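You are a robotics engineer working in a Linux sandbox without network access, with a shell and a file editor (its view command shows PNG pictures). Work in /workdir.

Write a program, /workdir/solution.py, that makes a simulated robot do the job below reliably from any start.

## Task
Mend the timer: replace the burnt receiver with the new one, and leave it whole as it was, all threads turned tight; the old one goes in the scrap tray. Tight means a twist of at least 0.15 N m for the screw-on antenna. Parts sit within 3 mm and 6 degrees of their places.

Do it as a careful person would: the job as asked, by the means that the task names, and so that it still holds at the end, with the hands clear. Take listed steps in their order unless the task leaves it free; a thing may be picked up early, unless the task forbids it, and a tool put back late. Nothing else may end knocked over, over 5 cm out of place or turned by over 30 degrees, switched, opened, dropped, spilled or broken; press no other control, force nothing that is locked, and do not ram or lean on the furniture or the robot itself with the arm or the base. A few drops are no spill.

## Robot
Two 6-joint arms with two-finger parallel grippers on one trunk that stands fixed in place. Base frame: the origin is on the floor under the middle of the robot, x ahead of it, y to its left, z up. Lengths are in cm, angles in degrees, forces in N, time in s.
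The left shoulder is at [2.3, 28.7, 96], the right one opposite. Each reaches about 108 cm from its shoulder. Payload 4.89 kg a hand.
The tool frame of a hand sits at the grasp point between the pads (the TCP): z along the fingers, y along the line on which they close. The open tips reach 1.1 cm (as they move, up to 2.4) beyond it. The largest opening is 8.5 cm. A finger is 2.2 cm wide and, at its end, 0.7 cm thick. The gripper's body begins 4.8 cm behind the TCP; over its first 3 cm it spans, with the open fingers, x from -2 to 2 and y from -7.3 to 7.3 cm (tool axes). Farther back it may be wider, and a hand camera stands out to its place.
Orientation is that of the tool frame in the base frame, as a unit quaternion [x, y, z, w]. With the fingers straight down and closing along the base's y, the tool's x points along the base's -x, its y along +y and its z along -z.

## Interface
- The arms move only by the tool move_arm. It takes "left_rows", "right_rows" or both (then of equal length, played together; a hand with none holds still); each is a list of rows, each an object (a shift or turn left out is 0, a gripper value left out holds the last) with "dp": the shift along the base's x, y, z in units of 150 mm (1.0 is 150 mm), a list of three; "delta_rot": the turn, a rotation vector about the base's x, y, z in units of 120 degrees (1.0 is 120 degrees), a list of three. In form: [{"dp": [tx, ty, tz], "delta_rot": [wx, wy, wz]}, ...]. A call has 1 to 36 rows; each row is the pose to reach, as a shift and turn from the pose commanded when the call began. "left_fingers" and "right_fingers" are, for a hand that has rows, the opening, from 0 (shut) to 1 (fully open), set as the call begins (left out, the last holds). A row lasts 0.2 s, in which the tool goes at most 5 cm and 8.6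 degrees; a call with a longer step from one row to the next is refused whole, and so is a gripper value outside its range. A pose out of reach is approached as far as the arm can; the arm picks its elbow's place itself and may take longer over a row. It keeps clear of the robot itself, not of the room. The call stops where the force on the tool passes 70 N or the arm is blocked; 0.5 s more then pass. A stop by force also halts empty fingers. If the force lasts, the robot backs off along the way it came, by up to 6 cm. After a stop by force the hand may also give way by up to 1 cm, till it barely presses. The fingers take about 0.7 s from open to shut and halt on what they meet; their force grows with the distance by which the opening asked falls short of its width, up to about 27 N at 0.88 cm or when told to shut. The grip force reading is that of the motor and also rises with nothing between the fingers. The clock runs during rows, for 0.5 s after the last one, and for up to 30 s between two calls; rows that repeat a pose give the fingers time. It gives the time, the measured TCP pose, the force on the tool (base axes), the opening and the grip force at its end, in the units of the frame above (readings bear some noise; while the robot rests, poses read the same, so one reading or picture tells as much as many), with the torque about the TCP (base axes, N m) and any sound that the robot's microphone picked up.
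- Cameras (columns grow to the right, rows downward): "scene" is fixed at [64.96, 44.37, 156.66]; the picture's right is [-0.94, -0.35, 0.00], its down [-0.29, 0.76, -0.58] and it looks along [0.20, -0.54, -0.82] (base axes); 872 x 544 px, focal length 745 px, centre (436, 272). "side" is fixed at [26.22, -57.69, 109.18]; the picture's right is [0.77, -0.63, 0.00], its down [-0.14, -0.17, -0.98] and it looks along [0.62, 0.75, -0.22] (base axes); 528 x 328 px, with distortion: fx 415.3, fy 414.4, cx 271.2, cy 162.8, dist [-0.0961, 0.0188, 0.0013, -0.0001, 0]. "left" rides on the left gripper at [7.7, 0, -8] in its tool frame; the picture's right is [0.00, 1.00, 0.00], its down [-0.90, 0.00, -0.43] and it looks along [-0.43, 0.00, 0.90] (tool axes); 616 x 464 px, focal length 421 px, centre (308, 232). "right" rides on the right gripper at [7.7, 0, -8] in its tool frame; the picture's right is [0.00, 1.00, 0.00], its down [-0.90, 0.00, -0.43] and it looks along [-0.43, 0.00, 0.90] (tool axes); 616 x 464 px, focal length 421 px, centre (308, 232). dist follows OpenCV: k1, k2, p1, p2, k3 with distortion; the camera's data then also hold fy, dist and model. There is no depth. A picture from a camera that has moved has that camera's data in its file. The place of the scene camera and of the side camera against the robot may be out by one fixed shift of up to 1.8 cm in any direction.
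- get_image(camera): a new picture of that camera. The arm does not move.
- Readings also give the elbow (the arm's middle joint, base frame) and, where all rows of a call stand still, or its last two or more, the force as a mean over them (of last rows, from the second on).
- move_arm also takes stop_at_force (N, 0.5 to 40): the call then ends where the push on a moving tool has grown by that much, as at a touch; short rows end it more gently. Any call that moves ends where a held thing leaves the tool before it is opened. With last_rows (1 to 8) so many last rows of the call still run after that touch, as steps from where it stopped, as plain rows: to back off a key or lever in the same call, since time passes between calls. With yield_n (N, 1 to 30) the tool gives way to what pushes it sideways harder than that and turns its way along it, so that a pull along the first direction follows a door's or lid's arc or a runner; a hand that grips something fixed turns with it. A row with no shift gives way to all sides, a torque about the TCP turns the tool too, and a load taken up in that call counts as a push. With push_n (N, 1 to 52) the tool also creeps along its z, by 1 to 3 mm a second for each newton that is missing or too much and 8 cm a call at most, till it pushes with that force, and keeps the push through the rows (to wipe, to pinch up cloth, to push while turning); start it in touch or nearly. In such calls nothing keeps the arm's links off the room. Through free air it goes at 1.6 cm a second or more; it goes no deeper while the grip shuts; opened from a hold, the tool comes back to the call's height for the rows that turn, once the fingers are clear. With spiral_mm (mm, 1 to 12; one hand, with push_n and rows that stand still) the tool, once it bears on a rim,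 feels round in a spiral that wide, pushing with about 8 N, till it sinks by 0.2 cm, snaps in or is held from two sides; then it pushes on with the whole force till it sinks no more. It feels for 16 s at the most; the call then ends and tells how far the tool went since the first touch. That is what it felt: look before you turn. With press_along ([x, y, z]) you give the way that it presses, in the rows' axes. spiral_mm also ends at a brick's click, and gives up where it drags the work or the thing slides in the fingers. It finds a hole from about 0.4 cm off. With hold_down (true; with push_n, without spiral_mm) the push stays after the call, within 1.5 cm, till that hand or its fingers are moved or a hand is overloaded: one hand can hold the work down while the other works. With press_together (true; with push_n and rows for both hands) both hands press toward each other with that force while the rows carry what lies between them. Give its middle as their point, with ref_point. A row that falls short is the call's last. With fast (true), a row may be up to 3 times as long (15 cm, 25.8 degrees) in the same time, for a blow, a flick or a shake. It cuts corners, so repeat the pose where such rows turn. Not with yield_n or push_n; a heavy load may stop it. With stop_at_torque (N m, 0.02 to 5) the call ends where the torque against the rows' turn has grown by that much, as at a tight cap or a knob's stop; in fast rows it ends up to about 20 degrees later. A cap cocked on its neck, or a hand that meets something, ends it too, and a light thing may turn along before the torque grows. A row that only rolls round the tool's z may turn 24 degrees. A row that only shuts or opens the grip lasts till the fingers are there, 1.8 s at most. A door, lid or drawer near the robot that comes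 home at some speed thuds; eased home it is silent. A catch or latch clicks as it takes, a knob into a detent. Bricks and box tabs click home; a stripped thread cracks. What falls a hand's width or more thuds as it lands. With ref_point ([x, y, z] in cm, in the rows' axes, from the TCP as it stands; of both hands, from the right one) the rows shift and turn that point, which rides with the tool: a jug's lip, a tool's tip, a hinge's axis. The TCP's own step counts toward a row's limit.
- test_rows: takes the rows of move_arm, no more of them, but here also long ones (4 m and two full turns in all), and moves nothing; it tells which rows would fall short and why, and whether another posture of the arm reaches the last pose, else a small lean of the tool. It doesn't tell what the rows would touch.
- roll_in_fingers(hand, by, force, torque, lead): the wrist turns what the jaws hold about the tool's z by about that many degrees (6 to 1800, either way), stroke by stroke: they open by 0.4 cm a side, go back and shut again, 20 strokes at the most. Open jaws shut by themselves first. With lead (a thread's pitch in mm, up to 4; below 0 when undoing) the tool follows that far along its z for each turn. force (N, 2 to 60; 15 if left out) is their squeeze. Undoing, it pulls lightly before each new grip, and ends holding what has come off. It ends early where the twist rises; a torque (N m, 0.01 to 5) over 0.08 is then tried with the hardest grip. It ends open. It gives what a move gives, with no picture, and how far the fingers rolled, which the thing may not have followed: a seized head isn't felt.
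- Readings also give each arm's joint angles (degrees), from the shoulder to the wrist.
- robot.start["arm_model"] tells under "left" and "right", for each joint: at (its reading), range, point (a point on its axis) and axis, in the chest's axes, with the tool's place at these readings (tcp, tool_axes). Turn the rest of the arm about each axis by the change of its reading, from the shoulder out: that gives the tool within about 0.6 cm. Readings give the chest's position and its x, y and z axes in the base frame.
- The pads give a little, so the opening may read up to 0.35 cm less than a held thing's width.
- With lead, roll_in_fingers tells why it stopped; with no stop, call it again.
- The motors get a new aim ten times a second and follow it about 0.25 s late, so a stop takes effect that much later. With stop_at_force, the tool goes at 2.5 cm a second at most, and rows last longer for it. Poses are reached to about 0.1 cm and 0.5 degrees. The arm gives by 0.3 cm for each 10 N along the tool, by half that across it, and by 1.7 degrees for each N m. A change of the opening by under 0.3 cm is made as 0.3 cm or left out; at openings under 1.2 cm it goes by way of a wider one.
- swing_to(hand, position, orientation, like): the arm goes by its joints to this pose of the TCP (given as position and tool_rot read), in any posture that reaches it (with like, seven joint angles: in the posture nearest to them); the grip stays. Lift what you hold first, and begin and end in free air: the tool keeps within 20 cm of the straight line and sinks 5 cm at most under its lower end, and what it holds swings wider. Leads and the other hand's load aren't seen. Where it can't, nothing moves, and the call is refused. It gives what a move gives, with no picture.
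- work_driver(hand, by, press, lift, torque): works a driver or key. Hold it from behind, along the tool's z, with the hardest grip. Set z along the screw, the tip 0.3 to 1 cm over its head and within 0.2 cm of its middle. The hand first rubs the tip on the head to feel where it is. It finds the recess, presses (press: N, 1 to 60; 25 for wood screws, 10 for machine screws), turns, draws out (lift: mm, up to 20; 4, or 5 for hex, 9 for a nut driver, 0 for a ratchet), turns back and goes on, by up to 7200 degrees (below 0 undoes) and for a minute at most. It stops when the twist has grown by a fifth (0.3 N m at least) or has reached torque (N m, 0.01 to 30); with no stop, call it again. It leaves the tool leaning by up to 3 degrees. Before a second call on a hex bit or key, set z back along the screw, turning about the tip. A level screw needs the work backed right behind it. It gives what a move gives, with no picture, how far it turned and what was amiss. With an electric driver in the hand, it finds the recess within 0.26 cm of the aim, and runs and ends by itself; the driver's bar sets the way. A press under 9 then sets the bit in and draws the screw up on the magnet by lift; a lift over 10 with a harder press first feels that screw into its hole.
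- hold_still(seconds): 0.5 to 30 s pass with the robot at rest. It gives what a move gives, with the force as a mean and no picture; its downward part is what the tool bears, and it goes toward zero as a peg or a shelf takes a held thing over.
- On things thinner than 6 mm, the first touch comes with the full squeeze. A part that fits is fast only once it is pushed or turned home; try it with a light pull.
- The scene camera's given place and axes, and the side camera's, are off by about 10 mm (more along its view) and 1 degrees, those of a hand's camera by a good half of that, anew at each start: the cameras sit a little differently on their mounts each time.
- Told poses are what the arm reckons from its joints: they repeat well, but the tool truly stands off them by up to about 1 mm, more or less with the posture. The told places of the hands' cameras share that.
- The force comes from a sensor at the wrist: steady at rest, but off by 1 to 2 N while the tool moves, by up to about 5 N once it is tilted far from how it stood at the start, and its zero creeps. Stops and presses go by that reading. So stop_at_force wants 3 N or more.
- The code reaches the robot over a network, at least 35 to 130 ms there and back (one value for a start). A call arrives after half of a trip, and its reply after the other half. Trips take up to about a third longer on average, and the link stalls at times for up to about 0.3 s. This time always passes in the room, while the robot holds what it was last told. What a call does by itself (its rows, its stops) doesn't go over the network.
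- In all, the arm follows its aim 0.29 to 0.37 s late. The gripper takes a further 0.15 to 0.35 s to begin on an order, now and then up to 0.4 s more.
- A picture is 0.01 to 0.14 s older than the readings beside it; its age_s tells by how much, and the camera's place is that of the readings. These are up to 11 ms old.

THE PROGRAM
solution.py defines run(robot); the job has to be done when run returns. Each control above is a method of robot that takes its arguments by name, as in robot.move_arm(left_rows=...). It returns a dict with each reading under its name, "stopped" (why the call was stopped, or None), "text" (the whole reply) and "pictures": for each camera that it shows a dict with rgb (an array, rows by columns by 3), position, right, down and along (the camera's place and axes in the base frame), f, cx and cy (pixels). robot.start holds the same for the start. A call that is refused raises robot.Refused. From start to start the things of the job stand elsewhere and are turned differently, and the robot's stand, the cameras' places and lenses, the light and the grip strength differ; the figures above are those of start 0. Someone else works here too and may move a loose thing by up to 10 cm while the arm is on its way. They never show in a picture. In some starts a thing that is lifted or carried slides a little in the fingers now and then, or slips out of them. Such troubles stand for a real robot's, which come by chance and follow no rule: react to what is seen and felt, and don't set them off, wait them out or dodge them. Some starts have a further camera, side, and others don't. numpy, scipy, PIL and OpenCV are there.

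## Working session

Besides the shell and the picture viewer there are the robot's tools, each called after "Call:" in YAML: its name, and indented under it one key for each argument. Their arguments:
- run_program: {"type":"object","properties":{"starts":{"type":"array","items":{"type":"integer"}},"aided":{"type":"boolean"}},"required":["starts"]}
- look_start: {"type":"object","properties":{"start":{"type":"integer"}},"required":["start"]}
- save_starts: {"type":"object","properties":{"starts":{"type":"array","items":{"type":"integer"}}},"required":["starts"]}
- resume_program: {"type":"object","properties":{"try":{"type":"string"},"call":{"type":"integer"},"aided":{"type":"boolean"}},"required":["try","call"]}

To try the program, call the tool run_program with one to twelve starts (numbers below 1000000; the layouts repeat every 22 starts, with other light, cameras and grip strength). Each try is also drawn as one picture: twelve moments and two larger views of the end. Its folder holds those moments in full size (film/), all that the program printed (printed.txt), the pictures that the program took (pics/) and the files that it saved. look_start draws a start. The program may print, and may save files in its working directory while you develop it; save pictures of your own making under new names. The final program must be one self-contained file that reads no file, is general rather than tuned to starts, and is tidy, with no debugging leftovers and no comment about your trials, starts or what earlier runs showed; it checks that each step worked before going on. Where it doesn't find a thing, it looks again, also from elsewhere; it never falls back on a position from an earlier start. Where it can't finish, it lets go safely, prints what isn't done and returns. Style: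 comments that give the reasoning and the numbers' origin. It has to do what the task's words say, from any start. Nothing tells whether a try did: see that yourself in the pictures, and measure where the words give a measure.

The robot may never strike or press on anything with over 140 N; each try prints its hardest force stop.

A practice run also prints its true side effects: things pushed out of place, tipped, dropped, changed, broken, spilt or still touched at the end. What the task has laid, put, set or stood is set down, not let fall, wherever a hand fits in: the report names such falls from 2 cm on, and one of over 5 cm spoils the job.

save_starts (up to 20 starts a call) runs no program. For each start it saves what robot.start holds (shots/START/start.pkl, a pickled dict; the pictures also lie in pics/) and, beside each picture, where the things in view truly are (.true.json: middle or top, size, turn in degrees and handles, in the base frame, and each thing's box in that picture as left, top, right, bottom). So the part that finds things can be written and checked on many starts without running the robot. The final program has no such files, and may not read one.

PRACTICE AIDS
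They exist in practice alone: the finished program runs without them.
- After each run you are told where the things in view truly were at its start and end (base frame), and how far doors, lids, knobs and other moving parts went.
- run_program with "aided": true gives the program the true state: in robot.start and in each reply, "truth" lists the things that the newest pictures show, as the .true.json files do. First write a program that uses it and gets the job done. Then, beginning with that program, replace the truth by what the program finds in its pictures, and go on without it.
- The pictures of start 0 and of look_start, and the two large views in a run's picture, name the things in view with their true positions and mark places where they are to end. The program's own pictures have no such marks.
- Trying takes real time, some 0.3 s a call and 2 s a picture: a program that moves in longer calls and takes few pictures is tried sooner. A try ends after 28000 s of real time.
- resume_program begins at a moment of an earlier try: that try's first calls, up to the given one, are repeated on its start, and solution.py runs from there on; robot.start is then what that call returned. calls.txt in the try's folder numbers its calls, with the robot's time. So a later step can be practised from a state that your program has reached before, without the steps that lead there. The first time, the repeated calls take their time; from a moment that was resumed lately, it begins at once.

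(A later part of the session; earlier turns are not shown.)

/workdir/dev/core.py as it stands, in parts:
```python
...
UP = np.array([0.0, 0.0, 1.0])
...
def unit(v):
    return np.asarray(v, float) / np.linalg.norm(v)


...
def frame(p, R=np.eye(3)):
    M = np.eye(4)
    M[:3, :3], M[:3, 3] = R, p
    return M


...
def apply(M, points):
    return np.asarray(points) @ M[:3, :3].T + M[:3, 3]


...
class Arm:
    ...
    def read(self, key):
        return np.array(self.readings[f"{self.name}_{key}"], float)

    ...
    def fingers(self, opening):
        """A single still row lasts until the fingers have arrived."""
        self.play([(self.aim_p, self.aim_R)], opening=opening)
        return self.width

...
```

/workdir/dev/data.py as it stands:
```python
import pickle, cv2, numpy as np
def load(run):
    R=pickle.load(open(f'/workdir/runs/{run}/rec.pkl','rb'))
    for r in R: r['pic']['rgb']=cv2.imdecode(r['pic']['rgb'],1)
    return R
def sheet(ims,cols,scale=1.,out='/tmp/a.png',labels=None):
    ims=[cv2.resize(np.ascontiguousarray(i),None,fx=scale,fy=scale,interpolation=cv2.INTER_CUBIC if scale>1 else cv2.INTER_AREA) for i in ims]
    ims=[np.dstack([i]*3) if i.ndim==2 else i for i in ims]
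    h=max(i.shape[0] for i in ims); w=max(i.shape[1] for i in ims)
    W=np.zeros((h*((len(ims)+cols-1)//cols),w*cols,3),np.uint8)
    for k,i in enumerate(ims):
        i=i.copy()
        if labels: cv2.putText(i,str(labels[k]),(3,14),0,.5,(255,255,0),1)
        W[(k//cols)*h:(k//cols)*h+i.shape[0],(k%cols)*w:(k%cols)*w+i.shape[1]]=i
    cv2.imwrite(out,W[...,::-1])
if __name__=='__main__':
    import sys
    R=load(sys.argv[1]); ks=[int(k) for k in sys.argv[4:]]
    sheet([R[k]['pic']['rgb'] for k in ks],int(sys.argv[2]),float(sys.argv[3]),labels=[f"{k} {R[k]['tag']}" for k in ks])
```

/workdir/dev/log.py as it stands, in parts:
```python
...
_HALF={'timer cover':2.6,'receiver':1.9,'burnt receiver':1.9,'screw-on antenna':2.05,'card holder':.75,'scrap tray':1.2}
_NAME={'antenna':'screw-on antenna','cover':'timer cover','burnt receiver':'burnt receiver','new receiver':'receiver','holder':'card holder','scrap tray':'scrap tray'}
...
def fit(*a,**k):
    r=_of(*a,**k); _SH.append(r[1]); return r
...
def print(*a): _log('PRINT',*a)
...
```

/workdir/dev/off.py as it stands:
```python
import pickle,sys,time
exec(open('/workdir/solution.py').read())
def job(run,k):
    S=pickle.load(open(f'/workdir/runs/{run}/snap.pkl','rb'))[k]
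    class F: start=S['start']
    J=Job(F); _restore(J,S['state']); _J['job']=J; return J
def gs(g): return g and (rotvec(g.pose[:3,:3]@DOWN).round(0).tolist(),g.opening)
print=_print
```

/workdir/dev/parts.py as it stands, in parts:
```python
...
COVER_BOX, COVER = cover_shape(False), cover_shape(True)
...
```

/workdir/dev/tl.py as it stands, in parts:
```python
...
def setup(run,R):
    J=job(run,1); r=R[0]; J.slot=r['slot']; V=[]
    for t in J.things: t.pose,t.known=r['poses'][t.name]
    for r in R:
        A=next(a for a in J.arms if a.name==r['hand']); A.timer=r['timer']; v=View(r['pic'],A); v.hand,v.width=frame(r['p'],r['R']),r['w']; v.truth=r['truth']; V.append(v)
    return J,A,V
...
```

Call:
run_program:
  starts: [54,55,56,57,58,59,60,61,62,63,64,65]
  aided: true

```text
start 54: the program ran to its end; ended at 434 s after 226 calls; force stops 0; side effects: none; picture: runs/025_start54/film.png
truly, at the start (base frame, cm): timer cover middle [82.5, 0.0, 78.0], turned -90.0 degrees; receiver middle [70.0, 20.0, 76.7], turned -110.0 degrees; screw-on antenna middle [82.5, 0.0, 82.6], turned -90.0 degrees; scrap tray top [82.2, -14.7, 74.4], turned 12.0 degrees; card holder middle [70.0, 20.0, 74.7], turned -110.0 degrees; knurled nut middle [72.0, 42.7, 74.6], turned -90.0 degrees; knurled nut middle [72.0, 48.3, 74.6], turned -90.0 degrees; contact board middle [80.5, 45.5, 74.8], turned -96.0 degrees
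truly, at the end (base frame, cm): timer cover middle [82.6, -0.1, 78.0], turned -90.0 degrees; receiver middle [82.5, -2.6, 78.1], turned -90.0 degrees; screw-on antenna middle [82.5, 0.0, 82.6], turned -50.0 degrees; burnt receiver middle [82.7, -14.4, 74.8], turned -72.0 degrees; scrap tray top [82.2, -14.7, 74.4], turned 12.0 degrees; knurled nut middle [72.0, 42.7, 74.6], turned -90.0 degrees; card holder middle [70.0, 20.0, 74.7], turned -110.0 degrees; knurled nut middle [72.0, 48.3, 74.6], turned -90.0 degrees; contact board middle [80.5, 45.5, 74.8], turned -96.0 degrees
[] ['The timer is mended.']

start 55: the program ran to its end; ended at 445 s after 238 calls; force stops 0; side effects: none; picture: runs/025_start55/film.png
truly, at the start (base frame, cm): timer cover middle [87.5, -5.0, 78.0], turned -90.0 degrees; receiver middle [78.0, 0.9, 76.7], turned -101.0 degrees; screw-on antenna middle [87.5, -5.0, 82.6], turned -90.0 degrees; scrap tray top [87.0, -24.0, 74.4], turned -90.0 degrees; knurled nut middle [77.0, 37.7, 74.6], turned -90.0 degrees; knurled nut middle [77.0, 43.3, 74.6], turned -90.0 degrees; contact board middle [85.5, 40.5, 74.8], turned -96.0 degrees; scrap tray middle [87.0, -24.0, 75.2], turned -90.0 degrees; card holder middle [78.0, 0.9, 74.7], turned -101.0 degrees; cell spacer middle [96.0, 40.5, 74.6], turned -86.0 degrees
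truly, at the end (base frame, cm): timer cover middle [87.5, -5.0, 78.0], turned -90.0 degrees; receiver middle [87.5, 0.8, 78.1], turned -90.0 degrees; receiver middle [87.5, -2.4, 78.1], turned -90.0 degrees; receiver middle [87.5, -7.6, 78.1], turned -90.0 degrees; receiver middle [87.5, -10.8, 78.1], turned -90.0 degrees; screw-on antenna middle [87.5, -5.0, 82.6], turned -102.0 degrees; burnt receiver middle [87.0, -24.9, 74.8], turned -92.0 degrees; scrap tray top [87.0, -24.0, 74.4], turned -90.0 degrees; knurled nut middle [77.0, 37.7, 74.6], turned -90.0 degrees; knurled nut middle [77.0, 43.3, 74.6], turned -90.0 degrees; contact board middle [85.5, 40.5, 74.8], turned -96.0 degrees; scrap tray middle [87.0, -24.0, 75.2], turned -90.0 degrees
[] ['The timer is mended.']

start 56: the program ran to its end; ended at 444 s after 234 calls; force stops 0; side effects: none; picture: runs/025_start56/film.png
truly, at the start (base frame, cm): timer cover middle [77.5, 10.0, 78.0], turned -90.0 degrees; receiver middle [68.1, 22.4, 76.7], turned -80.0 degrees; screw-on antenna middle [77.5, 10.0, 82.6], turned -90.0 degrees; scrap tray top [78.8, -5.6, 74.4], turned -172.0 degrees; scrap tray middle [78.8, -5.6, 75.2], turned -172.0 degrees; card holder middle [68.1, 22.4, 74.7], turned -80.0 degrees
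truly, at the end (base frame, cm): timer cover middle [77.5, 10.0, 78.0], turned -90.0 degrees; receiver middle [77.5, 7.4, 78.1], turned -90.0 degrees; screw-on antenna middle [77.5, 10.0, 82.6], turned -9.0 degrees; burnt receiver middle [78.3, -5.3, 74.8], turned -113.0 degrees; scrap tray top [78.8, -5.6, 74.4], turned -172.0 degrees; card holder middle [68.1, 22.4, 74.7], turned -80.0 degrees; knurled nut middle [67.0, 52.7, 74.6], turned -90.0 degrees; knurled nut middle [67.0, 58.3, 74.6], turned -90.0 degrees; contact board middle [75.5, 55.5, 74.8], turned -96.0 degrees
["antenna_on Astray the antenna's thread did not catch share 0.83"] ['The timer is mended.']

start 57: the program ran to its end; ended at 467 s after 239 calls; force stops 0; side effects: none; picture: runs/025_start57/film.png
truly, at the start (base frame, cm): timer cover middle [87.5, -5.0, 78.0], turned -90.0 degrees; receiver middle [81.7, 11.6, 76.7], turned -74.0 degrees; screw-on antenna middle [87.5, -5.0, 82.6], turned -90.0 degrees; scrap tray top [87.0, -24.0, 74.4], turned -90.0 degrees; card holder middle [81.7, 11.6, 74.7], turned -74.0 degrees; knurled nut middle [77.0, 37.7, 74.6], turned -90.0 degrees
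truly, at the end (base frame, cm): timer cover middle [87.5, -5.0, 78.0], turned -90.0 degrees; receiver middle [87.5, 0.8, 78.1], turned -90.0 degrees; receiver middle [87.5, -7.6, 78.1], turned -90.0 degrees; screw-on antenna middle [87.5, -5.0, 82.6], turned -47.0 degrees; burnt receiver middle [87.0, -23.7, 74.8], turned -88.0 degrees; scrap tray top [87.0, -24.0, 74.4], turned -90.0 degrees; knurled nut middle [77.0, 37.7, 74.6], turned -90.0 degrees; knurled nut middle [77.0, 43.3, 74.6], turned -90.0 degrees; contact board middle [85.5, 40.5, 74.8], turned -96.0 degrees
['track Astray the cover is not where it was share 0.14'] ['The timer is mended.']

start 58: the program ran to its end; ended at 386 s after 214 calls; force stops 0; side effects: none; picture: runs/025_start58/film.png
truly, at the start (base frame, cm): timer cover middle [69.0, -47.7, 78.0], turned -135.0 degrees; receiver middle [73.4, -32.3, 76.7], turned -129.0 degrees; screw-on antenna middle [69.0, -47.7, 82.6], turned -135.0 degrees; scrap tray top [59.6, -42.3, 74.4], turned 92.0 degrees; scrap tray middle [59.6, -42.3, 75.2], turned 92.0 degrees; lap timer leaflet middle [78.2, -61.7, 87.3], turned -129.0 degrees
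truly, at the end (base frame, cm): timer cover middle [68.9, -47.7, 78.0], turned -135.0 degrees; receiver middle [67.1, -49.6, 78.1], turned -136.0 degrees; screw-on antenna middle [69.0, -47.7, 82.6], turned -103.0 degrees; burnt receiver middle [59.9, -41.6, 74.8], turned -89.0 degrees; scrap tray top [59.6, -42.3, 74.4], turned 92.0 degrees; scrap tray middle [59.6, -42.3, 75.2], turned 92.0 degrees; card holder middle [73.4, -32.3, 74.7], turned -129.0 degrees; lap timer leaflet middle [78.2, -61.7, 87.3], turned -129.0 degrees
[] ['The timer is mended.']

start 59: the program ran to its end; ended at 428 s after 222 calls; force stops 0; side effects: none; picture: runs/025_start59/film.png
truly, at the start (base frame, cm): timer cover middle [87.5, 15.0, 78.0], turned -90.0 degrees; receiver middle [77.6, 27.8, 76.7], turned -96.0 degrees; screw-on antenna middle [87.5, 15.0, 82.6], turned -90.0 degrees; scrap tray top [78.7, 16.3, 74.4], turned -94.0 degrees
truly, at the end (base frame, cm): timer cover middle [87.5, 15.0, 78.0], turned -90.0 degrees; receiver middle [87.4, 12.4, 78.1], turned -90.0 degrees; screw-on antenna middle [87.5, 15.0, 82.6], turned -20.0 degrees; burnt receiver middle [78.6, 15.3, 74.8], turned -96.0 degrees; scrap tray top [78.7, 16.3, 74.4], turned -94.0 degrees; card holder middle [77.6, 27.8, 74.7], turned -96.0 degrees
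['track Astray the cover is not where it was share 0.11'] ['The timer is mended.']

start 60: the program ran to its end; ended at 434 s after 227 calls; force stops 0; side effects: none; picture: runs/025_start60/film.png
truly, at the start (base frame, cm): timer cover middle [77.5, 10.0, 78.0], turned -90.0 degrees; receiver middle [70.0, 21.1, 76.7], turned -89.0 degrees; screw-on antenna middle [77.5, 10.0, 82.6], turned -90.0 degrees; scrap tray top [77.0, -9.0, 74.4], turned -90.0 degrees; card holder middle [70.0, 21.1, 74.7], turned -89.0 degrees; knurled nut middle [67.0, 52.7, 74.6], turned -90.0 degrees; knurled nut middle [67.0, 58.3, 74.6], turned -90.0 degrees; scrap tray middle [77.0, -9.0, 75.2], turned -90.0 degrees; contact board middle [75.5, 55.5, 74.8], turned -96.0 degrees
truly, at the end (base frame, cm): timer cover middle [77.5, 10.0, 78.0], turned -90.0 degrees; receiver middle [77.5, 7.4, 78.1], turned -90.0 degrees; screw-on antenna middle [77.5, 10.0, 82.6], turned -17.0 degrees; burnt receiver middle [77.0, -9.0, 74.8], turned -124.0 degrees; scrap tray top [77.0, -9.0, 74.4], turned -90.0 degrees; card holder middle [70.0, 21.1, 74.7], turned -89.0 degrees; knurled nut middle [67.0, 52.7, 74.6], turned -90.0 degrees; knurled nut middle [67.0, 58.3, 74.6], turned -90.0 degrees; contact board middle [75.5, 55.5, 74.8], turned -96.0 degrees
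[] ['The timer is mended.']

start 61: the program ran to its end; ended at 428 s after 225 calls; force stops 0; side effects: none; picture: runs/025_start61/film.png
truly, at the start (base frame, cm): timer cover middle [82.5, 5.0, 78.0], turned -90.0 degrees; receiver middle [92.5, 25.6, 76.7], turned -99.0 degrees; screw-on antenna middle [82.5, 5.0, 82.6], turned -90.0 degrees; scrap tray top [82.0, -14.0, 74.4], turned -90.0 degrees; knurled nut middle [72.0, 47.7, 74.6], turned -90.0 degrees; card holder middle [92.5, 25.6, 74.7], turned -99.0 degrees; contact board middle [80.5, 50.5, 74.8], turned -96.0 degrees; knurled nut middle [72.0, 53.3, 74.6], turned -90.0 degrees; scrap tray middle [82.0, -14.0, 75.2], turned -90.0 degrees; cell spacer middle [91.0, 50.5, 74.6], turned -86.0 degrees
truly, at the end (base frame, cm): timer cover middle [82.5, 5.0, 78.0], turned -90.0 degrees; receiver middle [82.5, 2.4, 78.1], turned -90.0 degrees; screw-on antenna middle [82.5, 5.0, 82.6], turned -15.0 degrees; burnt receiver middle [82.0, -14.2, 74.8], turned -123.0 degrees; scrap tray top [82.0, -14.0, 74.4], turned -90.0 degrees; knurled nut middle [72.0, 47.7, 74.6], turned -90.0 degrees; knurled nut middle [72.0, 53.3, 74.6], turned -90.0 degrees; contact board middle [80.5, 50.5, 74.8], turned -96.0 degrees; scrap tray middle [82.0, -14.0, 75.2], turned -90.0 degrees
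[] ['The timer is mended.']

start 62: the program ran to its end; ended at 441 s after 230 calls; force stops 0; side effects: none; picture: runs/025_start62/film.png
truly, at the start (base frame, cm): timer cover middle [87.5, 0.0, 78.0], turned -90.0 degrees; receiver middle [81.1, 20.1, 76.7], turned -56.0 degrees; screw-on antenna middle [87.5, 0.0, 82.6], turned -90.0 degrees; scrap tray top [77.7, 2.1, 74.4], turned -67.0 degrees; card holder middle [81.1, 20.1, 74.7], turned -56.0 degrees; knurled nut middle [77.0, 42.7, 74.6], turned -90.0 degrees; knurled nut middle [77.0, 48.3, 74.6], turned -90.0 degrees; scrap tray middle [77.7, 2.1, 75.2], turned -67.0 degrees
truly, at the end (base frame, cm): timer cover middle [87.5, 0.0, 78.0], turned -90.0 degrees; receiver middle [87.5, -2.6, 78.1], turned -90.0 degrees; screw-on antenna middle [87.5, 0.0, 82.6], turned -16.0 degrees; burnt receiver middle [78.2, 0.9, 74.8], turned -69.0 degrees; scrap tray top [77.7, 2.1, 74.4], turned -67.0 degrees; knurled nut middle [77.0, 42.7, 74.6], turned -90.0 degrees; knurled nut middle [77.0, 48.3, 74.6], turned -90.0 degrees; card holder middle [81.1, 20.1, 74.7], turned -56.0 degrees; contact board middle [85.5, 45.5, 74.8], turned -96.0 degrees
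[] ['The timer is mended.']

start 63: the program ran to its end; ended at 443 s after 240 calls; force stops 0; side effects: none; picture: runs/025_start63/film.png
truly, at the start (base frame, cm): timer cover middle [82.5, 10.0, 78.0], turned -90.0 degrees; receiver middle [83.9, 30.6, 76.7], turned -82.0 degrees; screw-on antenna middle [82.5, 10.0, 82.6], turned -90.0 degrees; scrap tray top [82.0, -9.0, 74.4], turned -90.0 degrees; card holder middle [83.9, 30.6, 74.7], turned -82.0 degrees; knurled nut middle [72.0, 52.7, 74.6], turned -90.0 degrees
truly, at the end (base frame, cm): timer cover middle [82.5, 10.0, 78.0], turned -90.0 degrees; receiver middle [82.5, 7.4, 78.1], turned -90.0 degrees; screw-on antenna middle [82.5, 10.0, 82.6], turned -18.0 degrees; burnt receiver middle [81.5, -9.8, 74.8], turned -121.0 degrees; scrap tray top [82.0, -9.0, 74.4], turned -90.0 degrees; knurled nut middle [72.0, 52.7, 74.6], turned -90.0 degrees; knurled nut middle [72.0, 58.3, 74.6], turned -90.0 degrees; card holder middle [83.9, 30.6, 74.7], turned -82.0 degrees; contact board middle [80.5, 55.5, 74.8], turned -96.0 degrees
['cover_on Astray the cover slipped out share 1.00'] ['The timer is mended.']

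start 64: the program ran to its end; ended at 455 s after 235 calls; force stops 0; side effects: none; picture: runs/025_start64/film.png
truly, at the start (base frame, cm): timer cover middle [77.5, 15.0, 78.0], turned -90.0 degrees; receiver middle [82.0, 35.9, 76.7], turned -92.0 degrees; screw-on antenna middle [77.5, 15.0, 82.6], turned -90.0 degrees; scrap tray top [77.0, -4.0, 74.4], turned -90.0 degrees; knurled nut middle [67.0, 57.7, 74.6], turned -90.0 degrees; card holder middle [82.0, 35.9, 74.7], turned -92.0 degrees; knurled nut middle [67.0, 63.3, 74.6], turned -90.0 degrees; contact board middle [75.5, 60.5, 74.8], turned -96.0 degrees; cell spacer middle [86.0, 60.5, 74.6], turned -86.0 degrees; scrap tray middle [77.0, -4.0, 75.2], turned -90.0 degrees
truly, at the end (base frame, cm): timer cover middle [77.5, 15.0, 78.0], turned -90.0 degrees; receiver middle [77.5, 12.4, 78.1], turned -90.0 degrees; screw-on antenna middle [77.5, 15.0, 82.6], turned -19.0 degrees; burnt receiver middle [76.3, -5.2, 74.8], turned -122.0 degrees; scrap tray top [77.0, -4.0, 74.4], turned -90.0 degrees; knurled nut middle [67.0, 57.7, 74.6], turned -90.0 degrees; card holder middle [82.0, 35.9, 74.7], turned -92.0 degrees; knurled nut middle [67.0, 63.3, 74.6], turned -90.0 degrees; contact board middle [75.5, 60.5, 74.8], turned -96.0 degrees
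['track Astray the cover is not where it was share 0.03'] ['The timer is mended.']

start 65: the program ran to its end; ended at 262 s after 128 calls; force stops 0; side effects: timer cover is still touched; picture: runs/025_start65/film.png
truly, at the start (base frame, cm): timer cover middle [87.5, 5.0, 78.0], turned -90.0 degrees; receiver middle [77.6, 16.1, 76.7], turned -85.0 degrees; screw-on antenna middle [87.5, 5.0, 82.6], turned -90.0 degrees; scrap tray top [87.0, -14.0, 74.4], turned -90.0 degrees; card holder middle [77.6, 16.1, 74.7], turned -85.0 degrees; knurled nut middle [77.0, 47.7, 74.6], turned -90.0 degrees; knurled nut middle [77.0, 53.3, 74.6], turned -90.0 degrees; contact board middle [85.5, 50.5, 74.8], turned -96.0 degrees; lap timer leaflet middle [103.5, 11.8, 87.3], turned -91.0 degrees
truly, at the end (base frame, cm): timer cover middle [75.4, -5.9, 78.6], turned -90.0 degrees; receiver middle [87.5, 10.8, 78.1], turned -90.0 degrees; receiver middle [87.5, 7.6, 78.1], turned -90.0 degrees; receiver middle [77.6, 16.1, 76.7], turned -85.0 degrees; receiver middle [87.5, -0.8, 78.1], turned -90.0 degrees; screw-on antenna middle [87.5, 22.0, 76.0], turned 16.0 degrees; burnt receiver middle [87.5, 2.4, 78.1], turned -90.0 degrees; scrap tray top [87.0, -14.0, 74.4], turned -90.0 degrees; scrap tray middle [87.0, -14.0, 75.2], turned -90.0 degrees; card holder middle [77.6, 16.1, 74.7], turned -85.0 degrees; lap timer leaflet middle [103.5, 11.8, 87.3], turned -91.0 degrees
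['put Astray the cover slipped out share 0.91', 'put Failed there is no free place for the cover share 0.20', 'put Failed there is no free place for the cover share 0.20'] ['While putting down the cover: there is no free place f']
```

```bash
cd /workdir/runs && cat > /workdir/dev/lg.sh <<'E'
#!/bin/bash
# lg.sh RUN FROMPATTERN LINES [all]
awk -v p="$2" '$0~p{f=1} f' /workdir/runs/$1/log.txt | grep -v 'rests\|STEP find\|measure_board\|PRINT\|^   find' | awk -v a="$4" 'a!="" || !/^    [lr] / || /stopped/ || /fingers.: 0.0/' | cut -c1-175 | tr '\n' '|' | sed 's/|   pic \([0-9]*\)/ [\1]/g' | tr '|' '\n' | head -$3
E
chmod +x /workdir/dev/lg.sh; /workdir/dev/lg.sh 025_start65 'STEP cover_off' 44 all; echo; /workdir/dev/lg.sh 025_start56 'STEP antenna_on' 32 all | tail -23
```

```text
STEP cover_off [] snap 2 call 80
    l #81 t159.3 n2  p[87.51 22.02 85.04] e[ 0.03  0.02 -0.01] F[-0.4 -0.4 -0.2] Mz0.0 w4.59  
    l #82 t163.2 n16 {'left_fingers': 0.94} p[87.57  6.29 85.99] e[ 0.07  0.09 -0.05] F[0.2 0.7 0.4] Mz-0.01 w8.0   [13]
   track cover at [87.54  5.02 78.01] yaw 0.0 tilt 0.0 ERR [0.04 0.02 0.01] dyaw 0.0 truetilt 0 share 1.00 0.0s
    l #84 t166.9 n10 {'top_at_force': 5} p[87.54  5.   79.55] e[ 0.07  0.07 -0.01] F[0.  0.8 0.7] Mz-0.01 w8.0   [14]
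   track cover at [87.52  5.03 78.05] yaw -0.0 tilt 0.0 ERR [0.02 0.03 0.05] dyaw -0.0 truetilt 0 share 1.00 0.0s
    l #86 t169.3 n1 {'left_fingers': 0.0} p[87.54  5.01 79.57] e[0.07 0.08 0.01] F[-0.2  0.9  0.7] Mz0.01 w5.61  
   take left hold [-0.29  0.    1.49] grip [-8.  8. 90.] 8.0 share 0.00 0.0s
    l #87 t172.8 n14 {'top_at_force': 15} p[87.53  4.96 86.32] e[ 0.06  0.03 -0.04] F[-0.1  1.  -0.7] Mz0.0 w5.61  
    l #88 t175.6 n10  p[75.54  0.06 83.55] e[ 0.06  0.01 -0.01] F[ 0.   0.2 -0.4] Mz0.01 w5.61   [15]
   measure_hold hold [-0.28  0.    1.58] cover at [75.54  0.06 81.94] yaw -0.7 tilt 0.9 ERR [ 0.04  0.06 -0.06] dyaw 0.3 truetilt 0 share 0.91 0.1s
    l #90 t178.3 n14 {'top_at_force': 3.5} p[75.53  0.07 79.99] e[0.05 0.02 3.04] F[-0.3  0.2  1.8] Mz-0.03 w5.61 stopped in row 10 (left hand): the force on the tool changed 
    l #91 t179.9 n4 {'top_at_force': 10} p[75.49  0.07 81.98] e[-0.04  0.   -0.01] F[-0.5  0.5 -0.3] Mz0.01 w5.61  
    l #92 t181.3 n8  p[75.44 -4.46 86.9 ] e[-0.02  1.49  3.25] F[-0.2  0.4  0.4] Mz0.01 w0.0 stopped in row 5 (left hand): the held thing left the tool; the commanded pose is 
  !! put Astray the cover slipped out share 0.91
STEP cover_off [] snap 3 call 92
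    l #93 t185.7 n18  p[51.99 33.62 98.37] e[-0.03  0.01 -0.03] F[0.1 0.3 0.5] Mz0.0 w0.0  
    r #94 t188.6 n11 {'ight_fingers': 1.0} p[75.85 -4.38 98.  ] e[ 0.02  0.04 -0.02] F[-0.2 -0.2 -0.7] Mz0.0 w8.53   [16]
    r #96 t191.5 n10  p[ 51.97 -33.62 101.2 ] e[-0.03 -0.03 -0.12] F[ 0.5  0.4 -0.3] Mz0.01 w8.53  
    l #97 t194.7 n12 {'left_fingers': 1.0} p[72.64 -3.51 93.26] e[-0.03 -0.03 -0.09] F[-0.8  0.1  0.8] Mz-0.02 w8.53   [17]
    l #99 t197.4 n9 {'left_fingers': 1.0} p[78.03  1.39 94.01] e[ 0.03  0.05 -0.01] F[-0.1  0.9  0.9] Mz0.04 w8.53   [18]
    l #101 t200.1 n9 {'left_fingers': 1.0} p[71.95  4.71 93.36] e[-0.    0.02  0.01] F[-0.3  0.   0.3] Mz0.01 w8.53   [19]
   inspect cover spot [75.74  0.91 75.44] -> share 0.98 at [75.35  0.29 76.64] z [-0. -0.  1.] share 0.99 18.8s
    l #103 t220.8 n6 {'left_fingers': 0.94} p[75.28  0.23 85.02] e[-0.07 -0.05 -0.02] F[-0.4  0.5  0.4] Mz0.0 w8.03   [20]
   track cover at [75.31  0.27 76.61] yaw 5.1 tilt 0.1 ERR [ 0.01 -0.03  0.01] dyaw 0.1 truetilt 0 share 1.00 0.0s
    l #105 t224.7 n10 {'top_at_force': 5} p[75.35  0.29 78.14] e[-0.02 -0.02  0.  ] F[-0.5  0.7  0.7] Mz0.01 w8.03   [21]
   track cover at [75.31  0.25 76.62] yaw 5.1 tilt 0.1 ERR [ 0.01 -0.05  0.02] dyaw 0.1 truetilt 0 share 1.00 0.0s
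    l #107 t227.1 n1 {'left_fingers': 0.0} p[75.36  0.3  78.17] e[-0.01 -0.01  0.03] F[-0.6  0.8  2.1] Mz0.03 w5.61  
   take left hold [-0.04  0.    1.55] grip [  0.   0. -90.] 8.0 share 0.00 0.0s
    l #108 t230.6 n14 {'top_at_force': 15} p[75.38  0.33 84.95] e[0.01 0.02 0.01] F[-0.3  0.2 -0.7] Mz0.0 w5.61  
    l #109 t231.8 n2  p[75.46  0.13 83.54] e[-0.02  0.   -0.05] F[-0.1  0.7  0.1] Mz0.0 w5.61   [22]
   measure_hold hold [-0.04  0.    1.55] cover at [75.46  0.08 81.99] yaw -0.2 tilt 0.2 ERR [ 0.06 -0.02  1.99] dyaw -0.2 truetilt 2 share 0.17 0.1s
    l #111 t234.4 n14 {'top_at_force': 3.5} p[75.49  0.11 80.21] e[ 0.01 -0.02  3.32] F[-0.8  0.1  0.6] Mz0.01 w5.61 stopped in row 9 (left hand): the force on the tool change
    l #112 t236.0 n4 {'top_at_force': 10} p[75.5   0.12 82.21] e[0.01 0.01 0.  ] F[-0.3 -0.3 -1.1] Mz-0.01 w5.61  
    l #113 t238.3 n8  p[75.44 -5.93 83.62] e[-0.02 -0.06  0.03] F[-0.4  0.9  0.3] Mz0.0 w5.61   [23]
   measure_hold hold [-0.04  0.    1.55] cover at [75.45 -5.99 82.07] yaw -0.1 tilt 0.4 ERR [ 0.05 -0.09  1.97] dyaw -0.1 truetilt 1 share 0.17 0.1s
    l #115 t241.0 n14 {'top_at_force': 3.5} p[75.43 -5.87 80.2 ] e[-0.03  0.    3.31] F[-0.1  0.3  0.9] Mz0.01 w5.61 stopped in row 9 (left hand): the force on the tool change
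    l #116 t242.5 n4 {'top_at_force': 10} p[75.42 -5.86 82.2 ] e[-0.01  0.01  0.  ] F[-0.6 -0.4 -0.9] Mz0.0 w5.61  
    l #117 t244.9 n8  p[ 75.41 -11.91  83.57] e[-0.03 -0.04 -0.02] F[0.1 0.1 0.2] Mz0.03 w5.61   [24]
   measure_hold hold [-0.04  0.    1.55] cover at [ 75.41 -11.96  82.02] yaw -0.1 tilt 0.2 ERR [ 0.01 -0.06  2.42] dyaw -0.1 truetilt 1 share 0.20 0.1s
    l #119 t247.4 n14 {'top_at_force': 3.5} p[ 75.42 -11.89  80.63] e[-0.02 -0.02  3.74] F[0.7 0.1 0.6] Mz0.02 w5.61 stopped in row 8 (left hand): the force on the tool change
    l #120 t248.9 n4 {'top_at_force': 10} p[ 75.43 -11.88  82.63] e[0.01 0.01 0.  ] F[ 0.1  0.9 -0.5] Mz-0.01 w5.61  
  !! put Failed there is no free place for the cover share 0.20
STEP leave [] snap 3 call 120

   take left hold [-0.02  0.    0.58] grip [0. 0. 0.] 4.6 share 0.00 0.0s
    l #170 t301.8 n3 {'top_at_force': 8} p[77.6  26.98 77.87] e[ 0.05 -0.02 -0.08] F[-0.3 -0.6  0. ] Mz0.0 w2.76  
    l #171 t304.8 n11  p[77.52 10.02 85.47] e[ 0.01 -0.03 -0.08] F[0.  0.2 0.4] Mz0.03 w2.76   [43]
   measure_hold hold [-0.02 -0.    0.58] antenna at [77.54 10.02 84.88] yaw -0.2 tilt 0.1 ERR [ 0.14  0.02 -0.02] dyaw -15.2 truetilt 0 share 0.70 0.1s
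    l #173 t306.3 n3 {'top_at_force': 5} p[77.54 10.03 84.64] e[ 0.04 -0.04 -0.1 ] F[-0.1 -0.8 -0.2] Mz0.02 w2.76  
    l #174 t308.4 n7 {'top_at_force': 4} p[77.6  10.02 83.7 ] e[ 0.13 -0.07  0.05] F[ 0.6 -1.1  0.8] Mz-0.01 w2.76 stopped in row 7 (left hand): the force on the tool changed 
    l #175 t313.0 n3 {'push_n': 10, 'spiral_mm': 5, 'press_along': ''} p[77.59 10.02 83.7 ] e[-0.01  0.    0.  ] F[-1.1  0.1  7.6] Mz0.01 w2.76 stopped in row 3 (left hand): i
    l #176 t314.0 n1  p[77.59 10.02 83.7 ] e[ 0.   0.  -0.1] F[ 0.7 -0.7 -2. ] Mz0.03 w2.76  
    l #177 t315.8 n4 {'op_at_torque': 0.12} p[77.57  9.97 83.85] e[-0.02 -0.05  0.05] F[-0.8 -1.5 -0.4] Mz0.0 w2.76  
    l #178 t317.0 n2  p[77.59  9.96 84.16] e[ 0.   -0.06  0.06] F[ 0.1 -0.3 -0.3] Mz0.01 w2.76  
    l #179 t318.4 n3 {'top_at_force': 8} p[77.56  9.96 85.32] e[-0.03 -0.06  0.02] F[-0.6 -0.5 -0.2] Mz0.01 w2.76  
  !! antenna_on Astray the antenna's thread did not catch share 0.83
STEP antenna_on [] snap 8 call 179
    l #180 t321.0 n9  p[77.5  10.02 85.55] e[-0.01 -0.03 -0.  ] F[-0.4 -0.7 -0.5] Mz0.02 w2.76   [44]
   measure_hold hold [-0.02 -0.    0.58] antenna at [77.52 10.02 84.96] yaw 0.0 tilt 0.1 ERR [0.12 0.02 0.06] dyaw -14.0 truetilt 0 share 0.69 0.1s
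    l #182 t322.5 n3 {'top_at_force': 5} p[77.51 10.03 84.72] e[-0.01 -0.04  0.06] F[ 0.1 -0.8  0. ] Mz0.02 w2.76  
    l #183 t324.5 n7 {'top_at_force': 4} p[77.54 10.   83.74] e[ 0.03 -0.09  0.24] F[ 0.4 -0.9  0.9] Mz0.0 w2.73 stopped in row 7 (left hand): the force on the tool changed by
    l #184 t330.2 n3 {'push_n': 10, 'spiral_mm': 5, 'press_along': ''} p[77.53  9.99 83.74] e[-0.01 -0.01  0.  ] F[-1.2 -0.4  8.1] Mz0.01 w2.73 stopped in row 3 (left hand): i
    l #185 t331.2 n1  p[77.53  9.99 83.74] e[ 0.   0.  -0.1] F[-0.1  0.1  0.4] Mz0.02 w2.73  
    l #186 t332.8 n4 {'op_at_torque': 0.12} p[77.52  9.97 83.73] e[-0.01 -0.02 -0.11] F[-2.4 -2.7 -2.1] Mz0.05 w2.73  
    l #187 t334.0 n2  p[77.52  9.97 83.73] e[-0.01 -0.02 -0.41] F[-1.3 -3.4 -7.9] Mz0.04 w2.73  
    l #188 t335.0 n1  p[77.52  9.97 83.73] e[-0.01 -0.02 -0.11] F[-2.7 -2.6 -2. ] Mz0.03 w2.73  
    l #189 t337.0 n1 {'left_fingers': 0.49} p[77.52  9.97 83.74] e[-0.01 -0.02 -0.1 ] F[-0.4 -0.9  0.5] Mz0.03 w4.2  
```

```bash
cd /workdir/dev; cat > th.py <<'E'
exec(open('/workdir/dev/tl.py').read().split("if __name__")[0])
import re
def holds(pat):
    for d in sorted(glob.glob('/workdir/runs/'+pat)):
        run=os.path.basename(d); A=None; k=None
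        for l in open(d+'/log.txt'):
            m=re.match(r'\s+pic (\d+)',l)
            if m: k=int(m.group(1))
            if 'measure_hold' in l and '!!' not in l:
                A=A or load(run); yield run,k,A[k]
if __name__=='__main__':
  D=np.arange(-.35,2.9,.35); agg={}
  for run,k,r in holds(sys.argv[1]):
    J,A,(v,)=setup(run,[r]); t=next(t for t in J.things if t.name==r['held']); shape=COVER if t is J.cover else t.shape
    y=v.hand[:3,1]; level=unit(np.cross(y,UP)); axes=np.c_[level,y,np.cross(level,y)]
    P0=v.hand@r['hold']; c=apply(P0,UP*_HALF[_NAME[t.name]]); ts=[x for x in v.truth if x['name']==_NAME[t.name] and 'centre' in x]
    if not ts: continue
    tr=min(ts,key=lambda x:np.linalg.norm(c-x['centre'])); true=c[2]-tr['centre'][2]
    F=[fit(shape,[v],frame(axes[:,2]*-d)@P0,[.08,.04,.25,.4,1.2,.4],(6,4,2,2),axes=axes) for d in D]
    err=np.array([apply(P,UP*_HALF[_NAME[t.name]])[2]-tr['centre'][2] for P,_ in F]); sh=np.array([s for _,s in F])
    good=sh[np.abs(err)<.35].max(initial=0); bad=sh[np.abs(err)>.45].max(initial=0)
    agg.setdefault(t.name,[]).append((good,bad))
    if abs(true)>.3 or good<bad+.12: print(run,k,t.name,'true drop %.2f'%true,'good %.2f bad %.2f'%(good,bad),sh)
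  for n,a in agg.items(): a=np.array(a); print(n,len(a),'good',np.percentile(a[:,0],[0,10,50]),'bad',np.percentile(a[:,1],[50,90,100]))
E
python3 th.py '025_*'; python3 data.py 025_start65 3 0.6 15 22 24
```

```text
025_start57 15 cover true drop 1.47 good 1.00 bad 0.09 [0.09 0.09 0.93 1.   1.   1.   1.   0.94 0.82 0.07]
025_start58 33 cover true drop 0.60 good 1.00 bad 0.16 [0.16 0.98 1.   1.   0.99 0.33 0.09 0.09 0.08 0.08]
025_start65 22 cover true drop 1.99 good 0.95 bad 0.17 [0.11 0.12 0.15 0.17 0.13 0.51 0.95 0.94 0.44 0.14]
025_start65 23 cover true drop 1.97 good 0.94 bad 0.17 [0.11 0.12 0.14 0.17 0.13 0.53 0.94 0.93 0.44 0.11]
025_start65 24 cover true drop 2.42 good 1.00 bad 0.20 [0.11 0.11 0.13 0.2  0.2  0.16 0.11 0.62 1.   0.42]
025_start65 25 cover true drop 2.44 good 1.00 bad 0.20 [0.11 0.09 0.13 0.2  0.2  0.18 0.13 0.6  1.   0.43]
025_start65 26 cover true drop 2.43 good 1.00 bad 0.20 [0.1  0.09 0.13 0.2  0.2  0.17 0.12 0.6  1.   0.42]
antenna 24 good [0.63 0.67 0.72] bad [0.02 0.07 0.08]
cover 39 good [0.69 0.7  0.94] bad [0.09 0.23 0.24]
burnt receiver 11 good [0.54 0.59 0.67] bad [0.36 0.47 0.5 ]
new receiver 33 good [0.61 0.7  0.88] bad [0.58 0.72 0.76]
```

View /tmp/a.png

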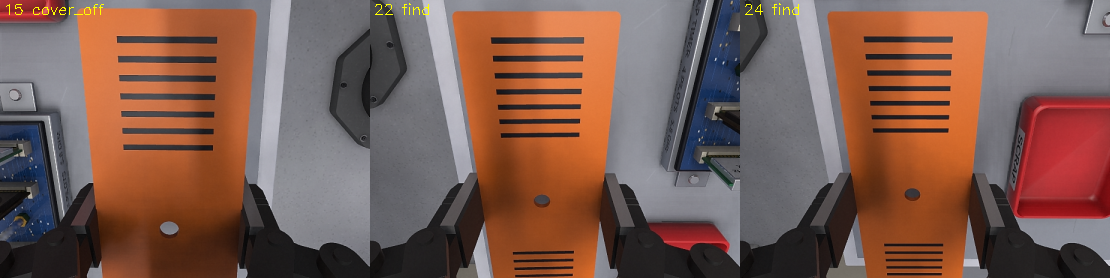

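```bash
cd /workdir/dev && cat > ts.py <<'E'
import sys,glob,os,pickle,numpy as np
np.set_printoptions(precision=2,suppress=True)
from scipy.spatial.transform import Rotation
NAME={'antenna':'screw-on antenna','cover':'timer cover','burnt receiver':'burnt receiver','new receiver':'receiver'}
HALF={'timer cover':2.6,'receiver':1.9,'burnt receiver':1.9,'screw-on antenna':2.05}
for pat in sys.argv[1:]:
  n=0
  for d in sorted(glob.glob('/workdir/runs/'+pat)):
    try: R=pickle.load(open(d+'/rec.pkl','rb'))
    except Exception: continue
    n+=1; out=[]; prev=None
    for k,r in enumerate(R):
        if not r.get('held'):
            prev=r; base=None; continue
        name=NAME[r['held']]; c=r['p']+r['R']@(r['hold']@[0,0,HALF[name],1])[:3]
        f=lambda r,c: min((t for t in r['truth'] if t['name']==name and 'centre' in t),key=lambda t:np.linalg.norm(c-t['centre']),default=None)
        t=f(r,c)
        if t is None: continue
        now=r['R'].T@(t['centre']-r['p'])
        if base is None: base=r['R'].T@(c-r['p']); tilt0=0
        if np.linalg.norm(now-base)>.33: out.append(f"{r['held'][:5]}#{k} {now-base} tilt {t['tilt']}"); base=now
    if out: print(os.path.basename(d),' | '.join(out))
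  print(pat,n)
E
python3 ts.py '01[1-8]_*' '02[45]_*' | cut -c1-260
```

```text
016_start1 cover#15 [0.02 0.01 0.46] tilt 1
016_start12 burnt#22 [0.47 0.   1.08] tilt 0
016_start8 cover#36 [-0.08  0.07  0.44] tilt 0
018_start13 cover#70 [-0.09 -0.04  0.45] tilt 0
018_start20 anten#18 [ 0.28 -0.06 -0.41] tilt 1
01[1-8]_* 45
024_start24 new r#46 [ 0.14 -0.06  0.37] tilt 95
024_start28 new r#59 [ 0.36 -0.06  0.06] tilt 4
025_start57 cover#15 [-0.15  0.    1.47] tilt 0
025_start58 cover#33 [-0.03 -0.    0.6 ] tilt 0
025_start65 cover#22 [ 0.03 -0.05  1.99] tilt 2 | cover#24 [0.03 0.05 0.43] tilt 1
02[45]_* 22
```

```bash
cd /workdir/runs && for d in 025_start5[4-9] 025_start6[0-3]; do awk '/STEP antenna_on/{f=1} f' $d/log.txt | grep -A3 "push_n" | head -4 | sed 's/.* p\[ *[-0-9.]* *[-0-9.]* *\([-0-9.]*\) *\] e\[.* \([-0-9.]*\) *\] F\[\(.*\)\] Mz\([-0-9.]*\).*/z\1 F[\3] M\4/' | tr '\n' '|'; echo; done; grep "push_n" 025_start56/log.txt | cut -c130-; grep -h "push_n.: 10" 025_start5[45789]/log.txt | cut -c130-
```

```text
z83.75 F[-1.1  0.1  7.9] M-0.03|z83.75 F[ 0.6  0.5 -1.8] M-0.03|z83.74 F[-0.1  0.4 -2.3] M0.03|z83.74 F[ -0.2   0.4 -10.1] M-0.01|
z83.77 F[ 0.1 -0.7  7.7] M-0.01|z83.77 F[12.9  7.2  3.1] M-0.01|z83.75 F[16.6  8.8  3. ] M0.02|z83.75 F[17.1  9.  -1.9] M0.0|
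z83.7 F[-1.1  0.1  7.6] M0.01|z83.7 F[ 0.7 -0.7 -2. ] M0.03|z83.85 F[-0.8 -1.5 -0.4] M0.0|z84.16 F[ 0.1 -0.3 -0.3] M0.01|
z83.69 F[2.6 0.4 6.9] M-0.03|z83.69 F[-4.6 -4.3 -1.2] M0.0|z83.68 F[-10.3  -7.3   3.2] M0.05|z83.68 F[-8.2 -7.8 -2.7] M0.03|
z83.72 F[-0.2  0.8  7.9] M0.0|z83.72 F[1.4 1.  0.1] M0.0|z83.71 F[ 0.9  0.2 -3.1] M0.02|z83.71 F[  1.5   0.4 -11.3] M-0.03|
z83.84 F[-1.8  0.6  7.6] M0.04|z83.84 F[ 0.2  0.  -2.1] M0.03|z83.83 F[ 1.  -1.3 -2.8] M0.06|z83.83 F[ 2.6 -1.4 -8.2] M0.05|
z83.83 F[-2.   0.6  7.5] M0.03|z83.84 F[ 0.   0.  -2.3] M0.03|z83.82 F[-0.1  0.1 -3.1] M0.04|z83.83 F[  0.4   0.1 -10.8] M0.01|
z83.71 F[-2.5  0.6  7.1] M-0.01|z83.71 F[-0.7  0.3 -2.7] M-0.02|z83.7 F[-0.2 -2.4 -3.2] M0.01|z83.7 F[ 1.6 -3.4 -8.7] M0.01|
z83.71 F[ 0.3 -0.1  8.2] M0.0|z83.71 F[-1.3  0.5 -1.8] M0.01|z83.69 F[-1.2  0.8 -2.4] M0.01|z83.69 F[-1.6  1.  -8.9] M0.01|
z83.69 F[-0.9  0.9  8.2] M0.02|z83.69 F[ 1.2 -0.1 -1.5] M0.02|z83.68 F[ 0.6 -3.5 -2.5] M0.03|z83.68 F[ 2.2 -4.  -7.9] M0.04|
] Mz0.05 w0.81 stopped in row 3 (left hand): it sank and bears again, or is held from two sides; the commanded pose is now th snap
] Mz0.01 w2.76 stopped in row 3 (left hand): it sank and bears again, or is held from two sides; the commanded pose is now th 
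] Mz0.01 w2.73 stopped in row 3 (left hand): it sank and bears again, or is held from two sides; the commanded pose is now th 
] Mz-0.03 w2.76 stopped in row 3 (right hand): it sank and bears again, or is held from two sides; the commanded pose is now t 
] Mz-0.01 w2.75  
z-0.03 w2.73  
7.9] Mz0.0 w2.75 stopped in row 3 (right hand): it sank and bears again, or is held from two sides; the commanded pose is now t 
w2.77 stopped in row 3 (left hand): it sank and bears again, or is held from two sides; the commanded pose is now th 
```

```bash
cd /workdir/runs && ../dev/lg.sh 024_start26 'INJECT burnt' 60 all | grep -B4 -A9 'slipped out share' | cut -c1-170; echo ======; ../dev/lg.sh 024_start32 'INJECT burnt' 7 | cut -c1-170; echo =====; for s in 28 30; do ../dev/lg.sh 024_start$s 'INJECT new' 90 all | grep -B6 'slipped out share' | cut -c1-170; echo; done
```

```text
    r #135 t272.9 n4 {'top_at_force': 30} p[76.69 -6.34 78.39] e[ 0.02  0.04 -0.03] F[-1.5 -1.4  1.4] Mz-0.2 w3.85  
    r #136 t278.4 n24  p[ 85.38 -13.94  85.2 ] e[-0.04  0.04 -0.02] F[-3.3 -1.3  0.7] Mz0.15 w3.85   [32]
   track scrap tray at [ 87.12 -13.96  75.26] yaw -0.3 tilt 0.0 ERR [0.12 0.04 0.06] dyaw -0.3 truetilt 0 share 1.00 0.0s
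    r #138 t279.6 n3  p[ 85.47 -13.9   82.41] e[-0.05  0.05  0.  ] F[-2.9 -1.1  1.6] Mz0.14 w2.44 stopped in row 3 (right hand): the held thing left the tool; the command
  !! burnt_out Astray the burnt receiver slipped out share 1.00
STEP burnt_out [] snap 6 call 138
    r #139 t280.7 n2  p[ 85.45 -13.88  85.2 ] e[-0.02  0.02 -0.02] F[-3.1 -1.6  0.6] Mz0.16 w0.0  
    r #140 t283.0 n8 {'ight_fingers': 1.0} p[ 85.8  -14.86  97.7 ] e[ 0.03 -0.03  0.07] F[0.  0.1 0.3] Mz0.02 w8.51   [33]
    r #142 t284.9 n6 {'ight_fingers': 1.0} p[ 86.88 -13.95  92.21] e[ 0.02 -0.04  0.  ] F[0.1 0.  0.4] Mz0.02 w8.51   [34]
   inspect scrap tray spot [ 86.79 -13.74  75.54] -> share 0.82 at [ 87.02 -14.    75.37] z [0. 0. 1.] share 0.82 0.2s
    r #144 t287.1 n6 {'ight_fingers': 1.0} p[ 85.69 -14.75  97.65] e[-0.02  0.02  0.02] F[-0.1  0.3  0.3] Mz0.0 w8.51   [35]
    r #146 t289.5 n8 {'ight_fingers': 1.0} p[ 86.42 -16.84  87.84] e[-0.02 -0.02 -0.04] F[-1.3  0.1  0.2] Mz-0.02 w8.51   [36]
    r #148 t291.9 n8 {'ight_fingers': 1.0} p[ 89.21 -16.32  87.78] e[ 0.02 -0.   -0.07] F[-0.1 -0.6 -0.2] Mz0.0 w8.51   [37]
    r #150 t294.4 n9 {'ight_fingers': 1.0} p[ 86.17 -14.04  87.85] e[ 0.    0.04 -0.03] F[-0.8 -0.3  0.1] Mz0.03 w8.51   [38]
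======
INJECT burnt receiver from [-0.1 -7.4 10.6]
  !! burnt_out Astray INJ burnt receiver share 1.00
STEP burnt_out [] snap 5 call 110 [23] [24]
   inspect scrap tray spot [ 81.89 -14.76  75.6 ] -> share 1.00 at [ 82.29 -14.69  75.43] z [0. 0. 1.] share 1.00 0.2s [25] [26] [27] [28]
   inspect burnt receiver spot [ 83.84 -14.    75.6 ] -> share 0.72 at [ 84.2  -14.18  74.96] z [-0.78 -0.63 -0.05] share 0.72 27.3s
STEP new_in [] snap 6 call 122 [29]
   track holder at [70.01 20.01 74.77] yaw 70.4 tilt 0.0 ERR [0.01 0.01 0.07] dyaw 0.4 truetilt 0 share 0.98 0.0s [30]
=====
    r #185 t362.2 n8 {'top_at_force': 5} p[68.29 17.92 76.36] e[-0.03  0.02 -0.1 ] F[ 0.8 -1.   5.3] Mz0.14 w4.0   [51]
   track new receiver at [71.32 18.21 74.35] yaw 95.1 tilt 88.9 ERR [-0.08  0.01 -0.05] dyaw 17.1 truetilt 90 share 0.78 0.1s
    r #187 t363.9 n1 {'ight_fingers': 0.0} p[68.28 17.91 76.36] e[-0.04  0.01 -0.1 ] F[ 0.9 -1.   5.2] Mz0.14 w2.99  
   take right hold [-0.15 -0.    3.66] grip [ 24. -24.  88.] 4.0 share 0.00 0.0s
    r #188 t365.3 n4 {'top_at_force': 30} p[68.28 17.91 77.97] e[-0.04  0.01 -0.09] F[ 0.3 -0.9  4.5] Mz0.11 w2.99  
    r #189 t367.0 n23  p[69.97 15.83 85.6 ] e[-12.56  15.39  -2.12] F[-1.  -1.   4.9] Mz0.1 w0.0 stopped in row 6 (right hand): the held thing left the tool; the commande
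  !! new_in Astray the new receiver slipped out share 0.83

    l #169 t351.7 n8 {'top_at_force': 5} p[92.38  9.06 77.38] e[-0.04  0.   -0.05] F[ 0.1  1.1 -0.8] Mz-0.01 w4.8   [45]
   track new receiver at [92.26  7.85 75.04] yaw 121.6 tilt 71.1 ERR [-0.14  0.15  0.04] dyaw 35.6 truetilt 71 share 0.69 0.1s
    l #171 t354.0 n1 {'left_fingers': 0.0} p[92.39  9.05 77.48] e[-0.03 -0.01  0.05] F[0.1 1.3 1.1] Mz-0.02 w3.8  
   take left hold [-0.48  0.    2.68] grip [85. 35. 35.] 4.8 share 0.00 0.0s
    l #172 t355.7 n4 {'top_at_force': 30} p[92.36  9.08 79.02] e[-0.06  0.02 -0.01] F[ 0.3  1.4 -1.2] Mz-0.04 w3.8  
    l #173 t362.4 n31  p[81.17 22.98 82.52] e[-0.07  0.04 -0.05] F[-1.6  1.  -0.5] Mz-0.06 w0.0 stopped in row 31 (left hand): the held thing left the tool; the commanded
  !! put Astray the new receiver slipped out share 0.00
```

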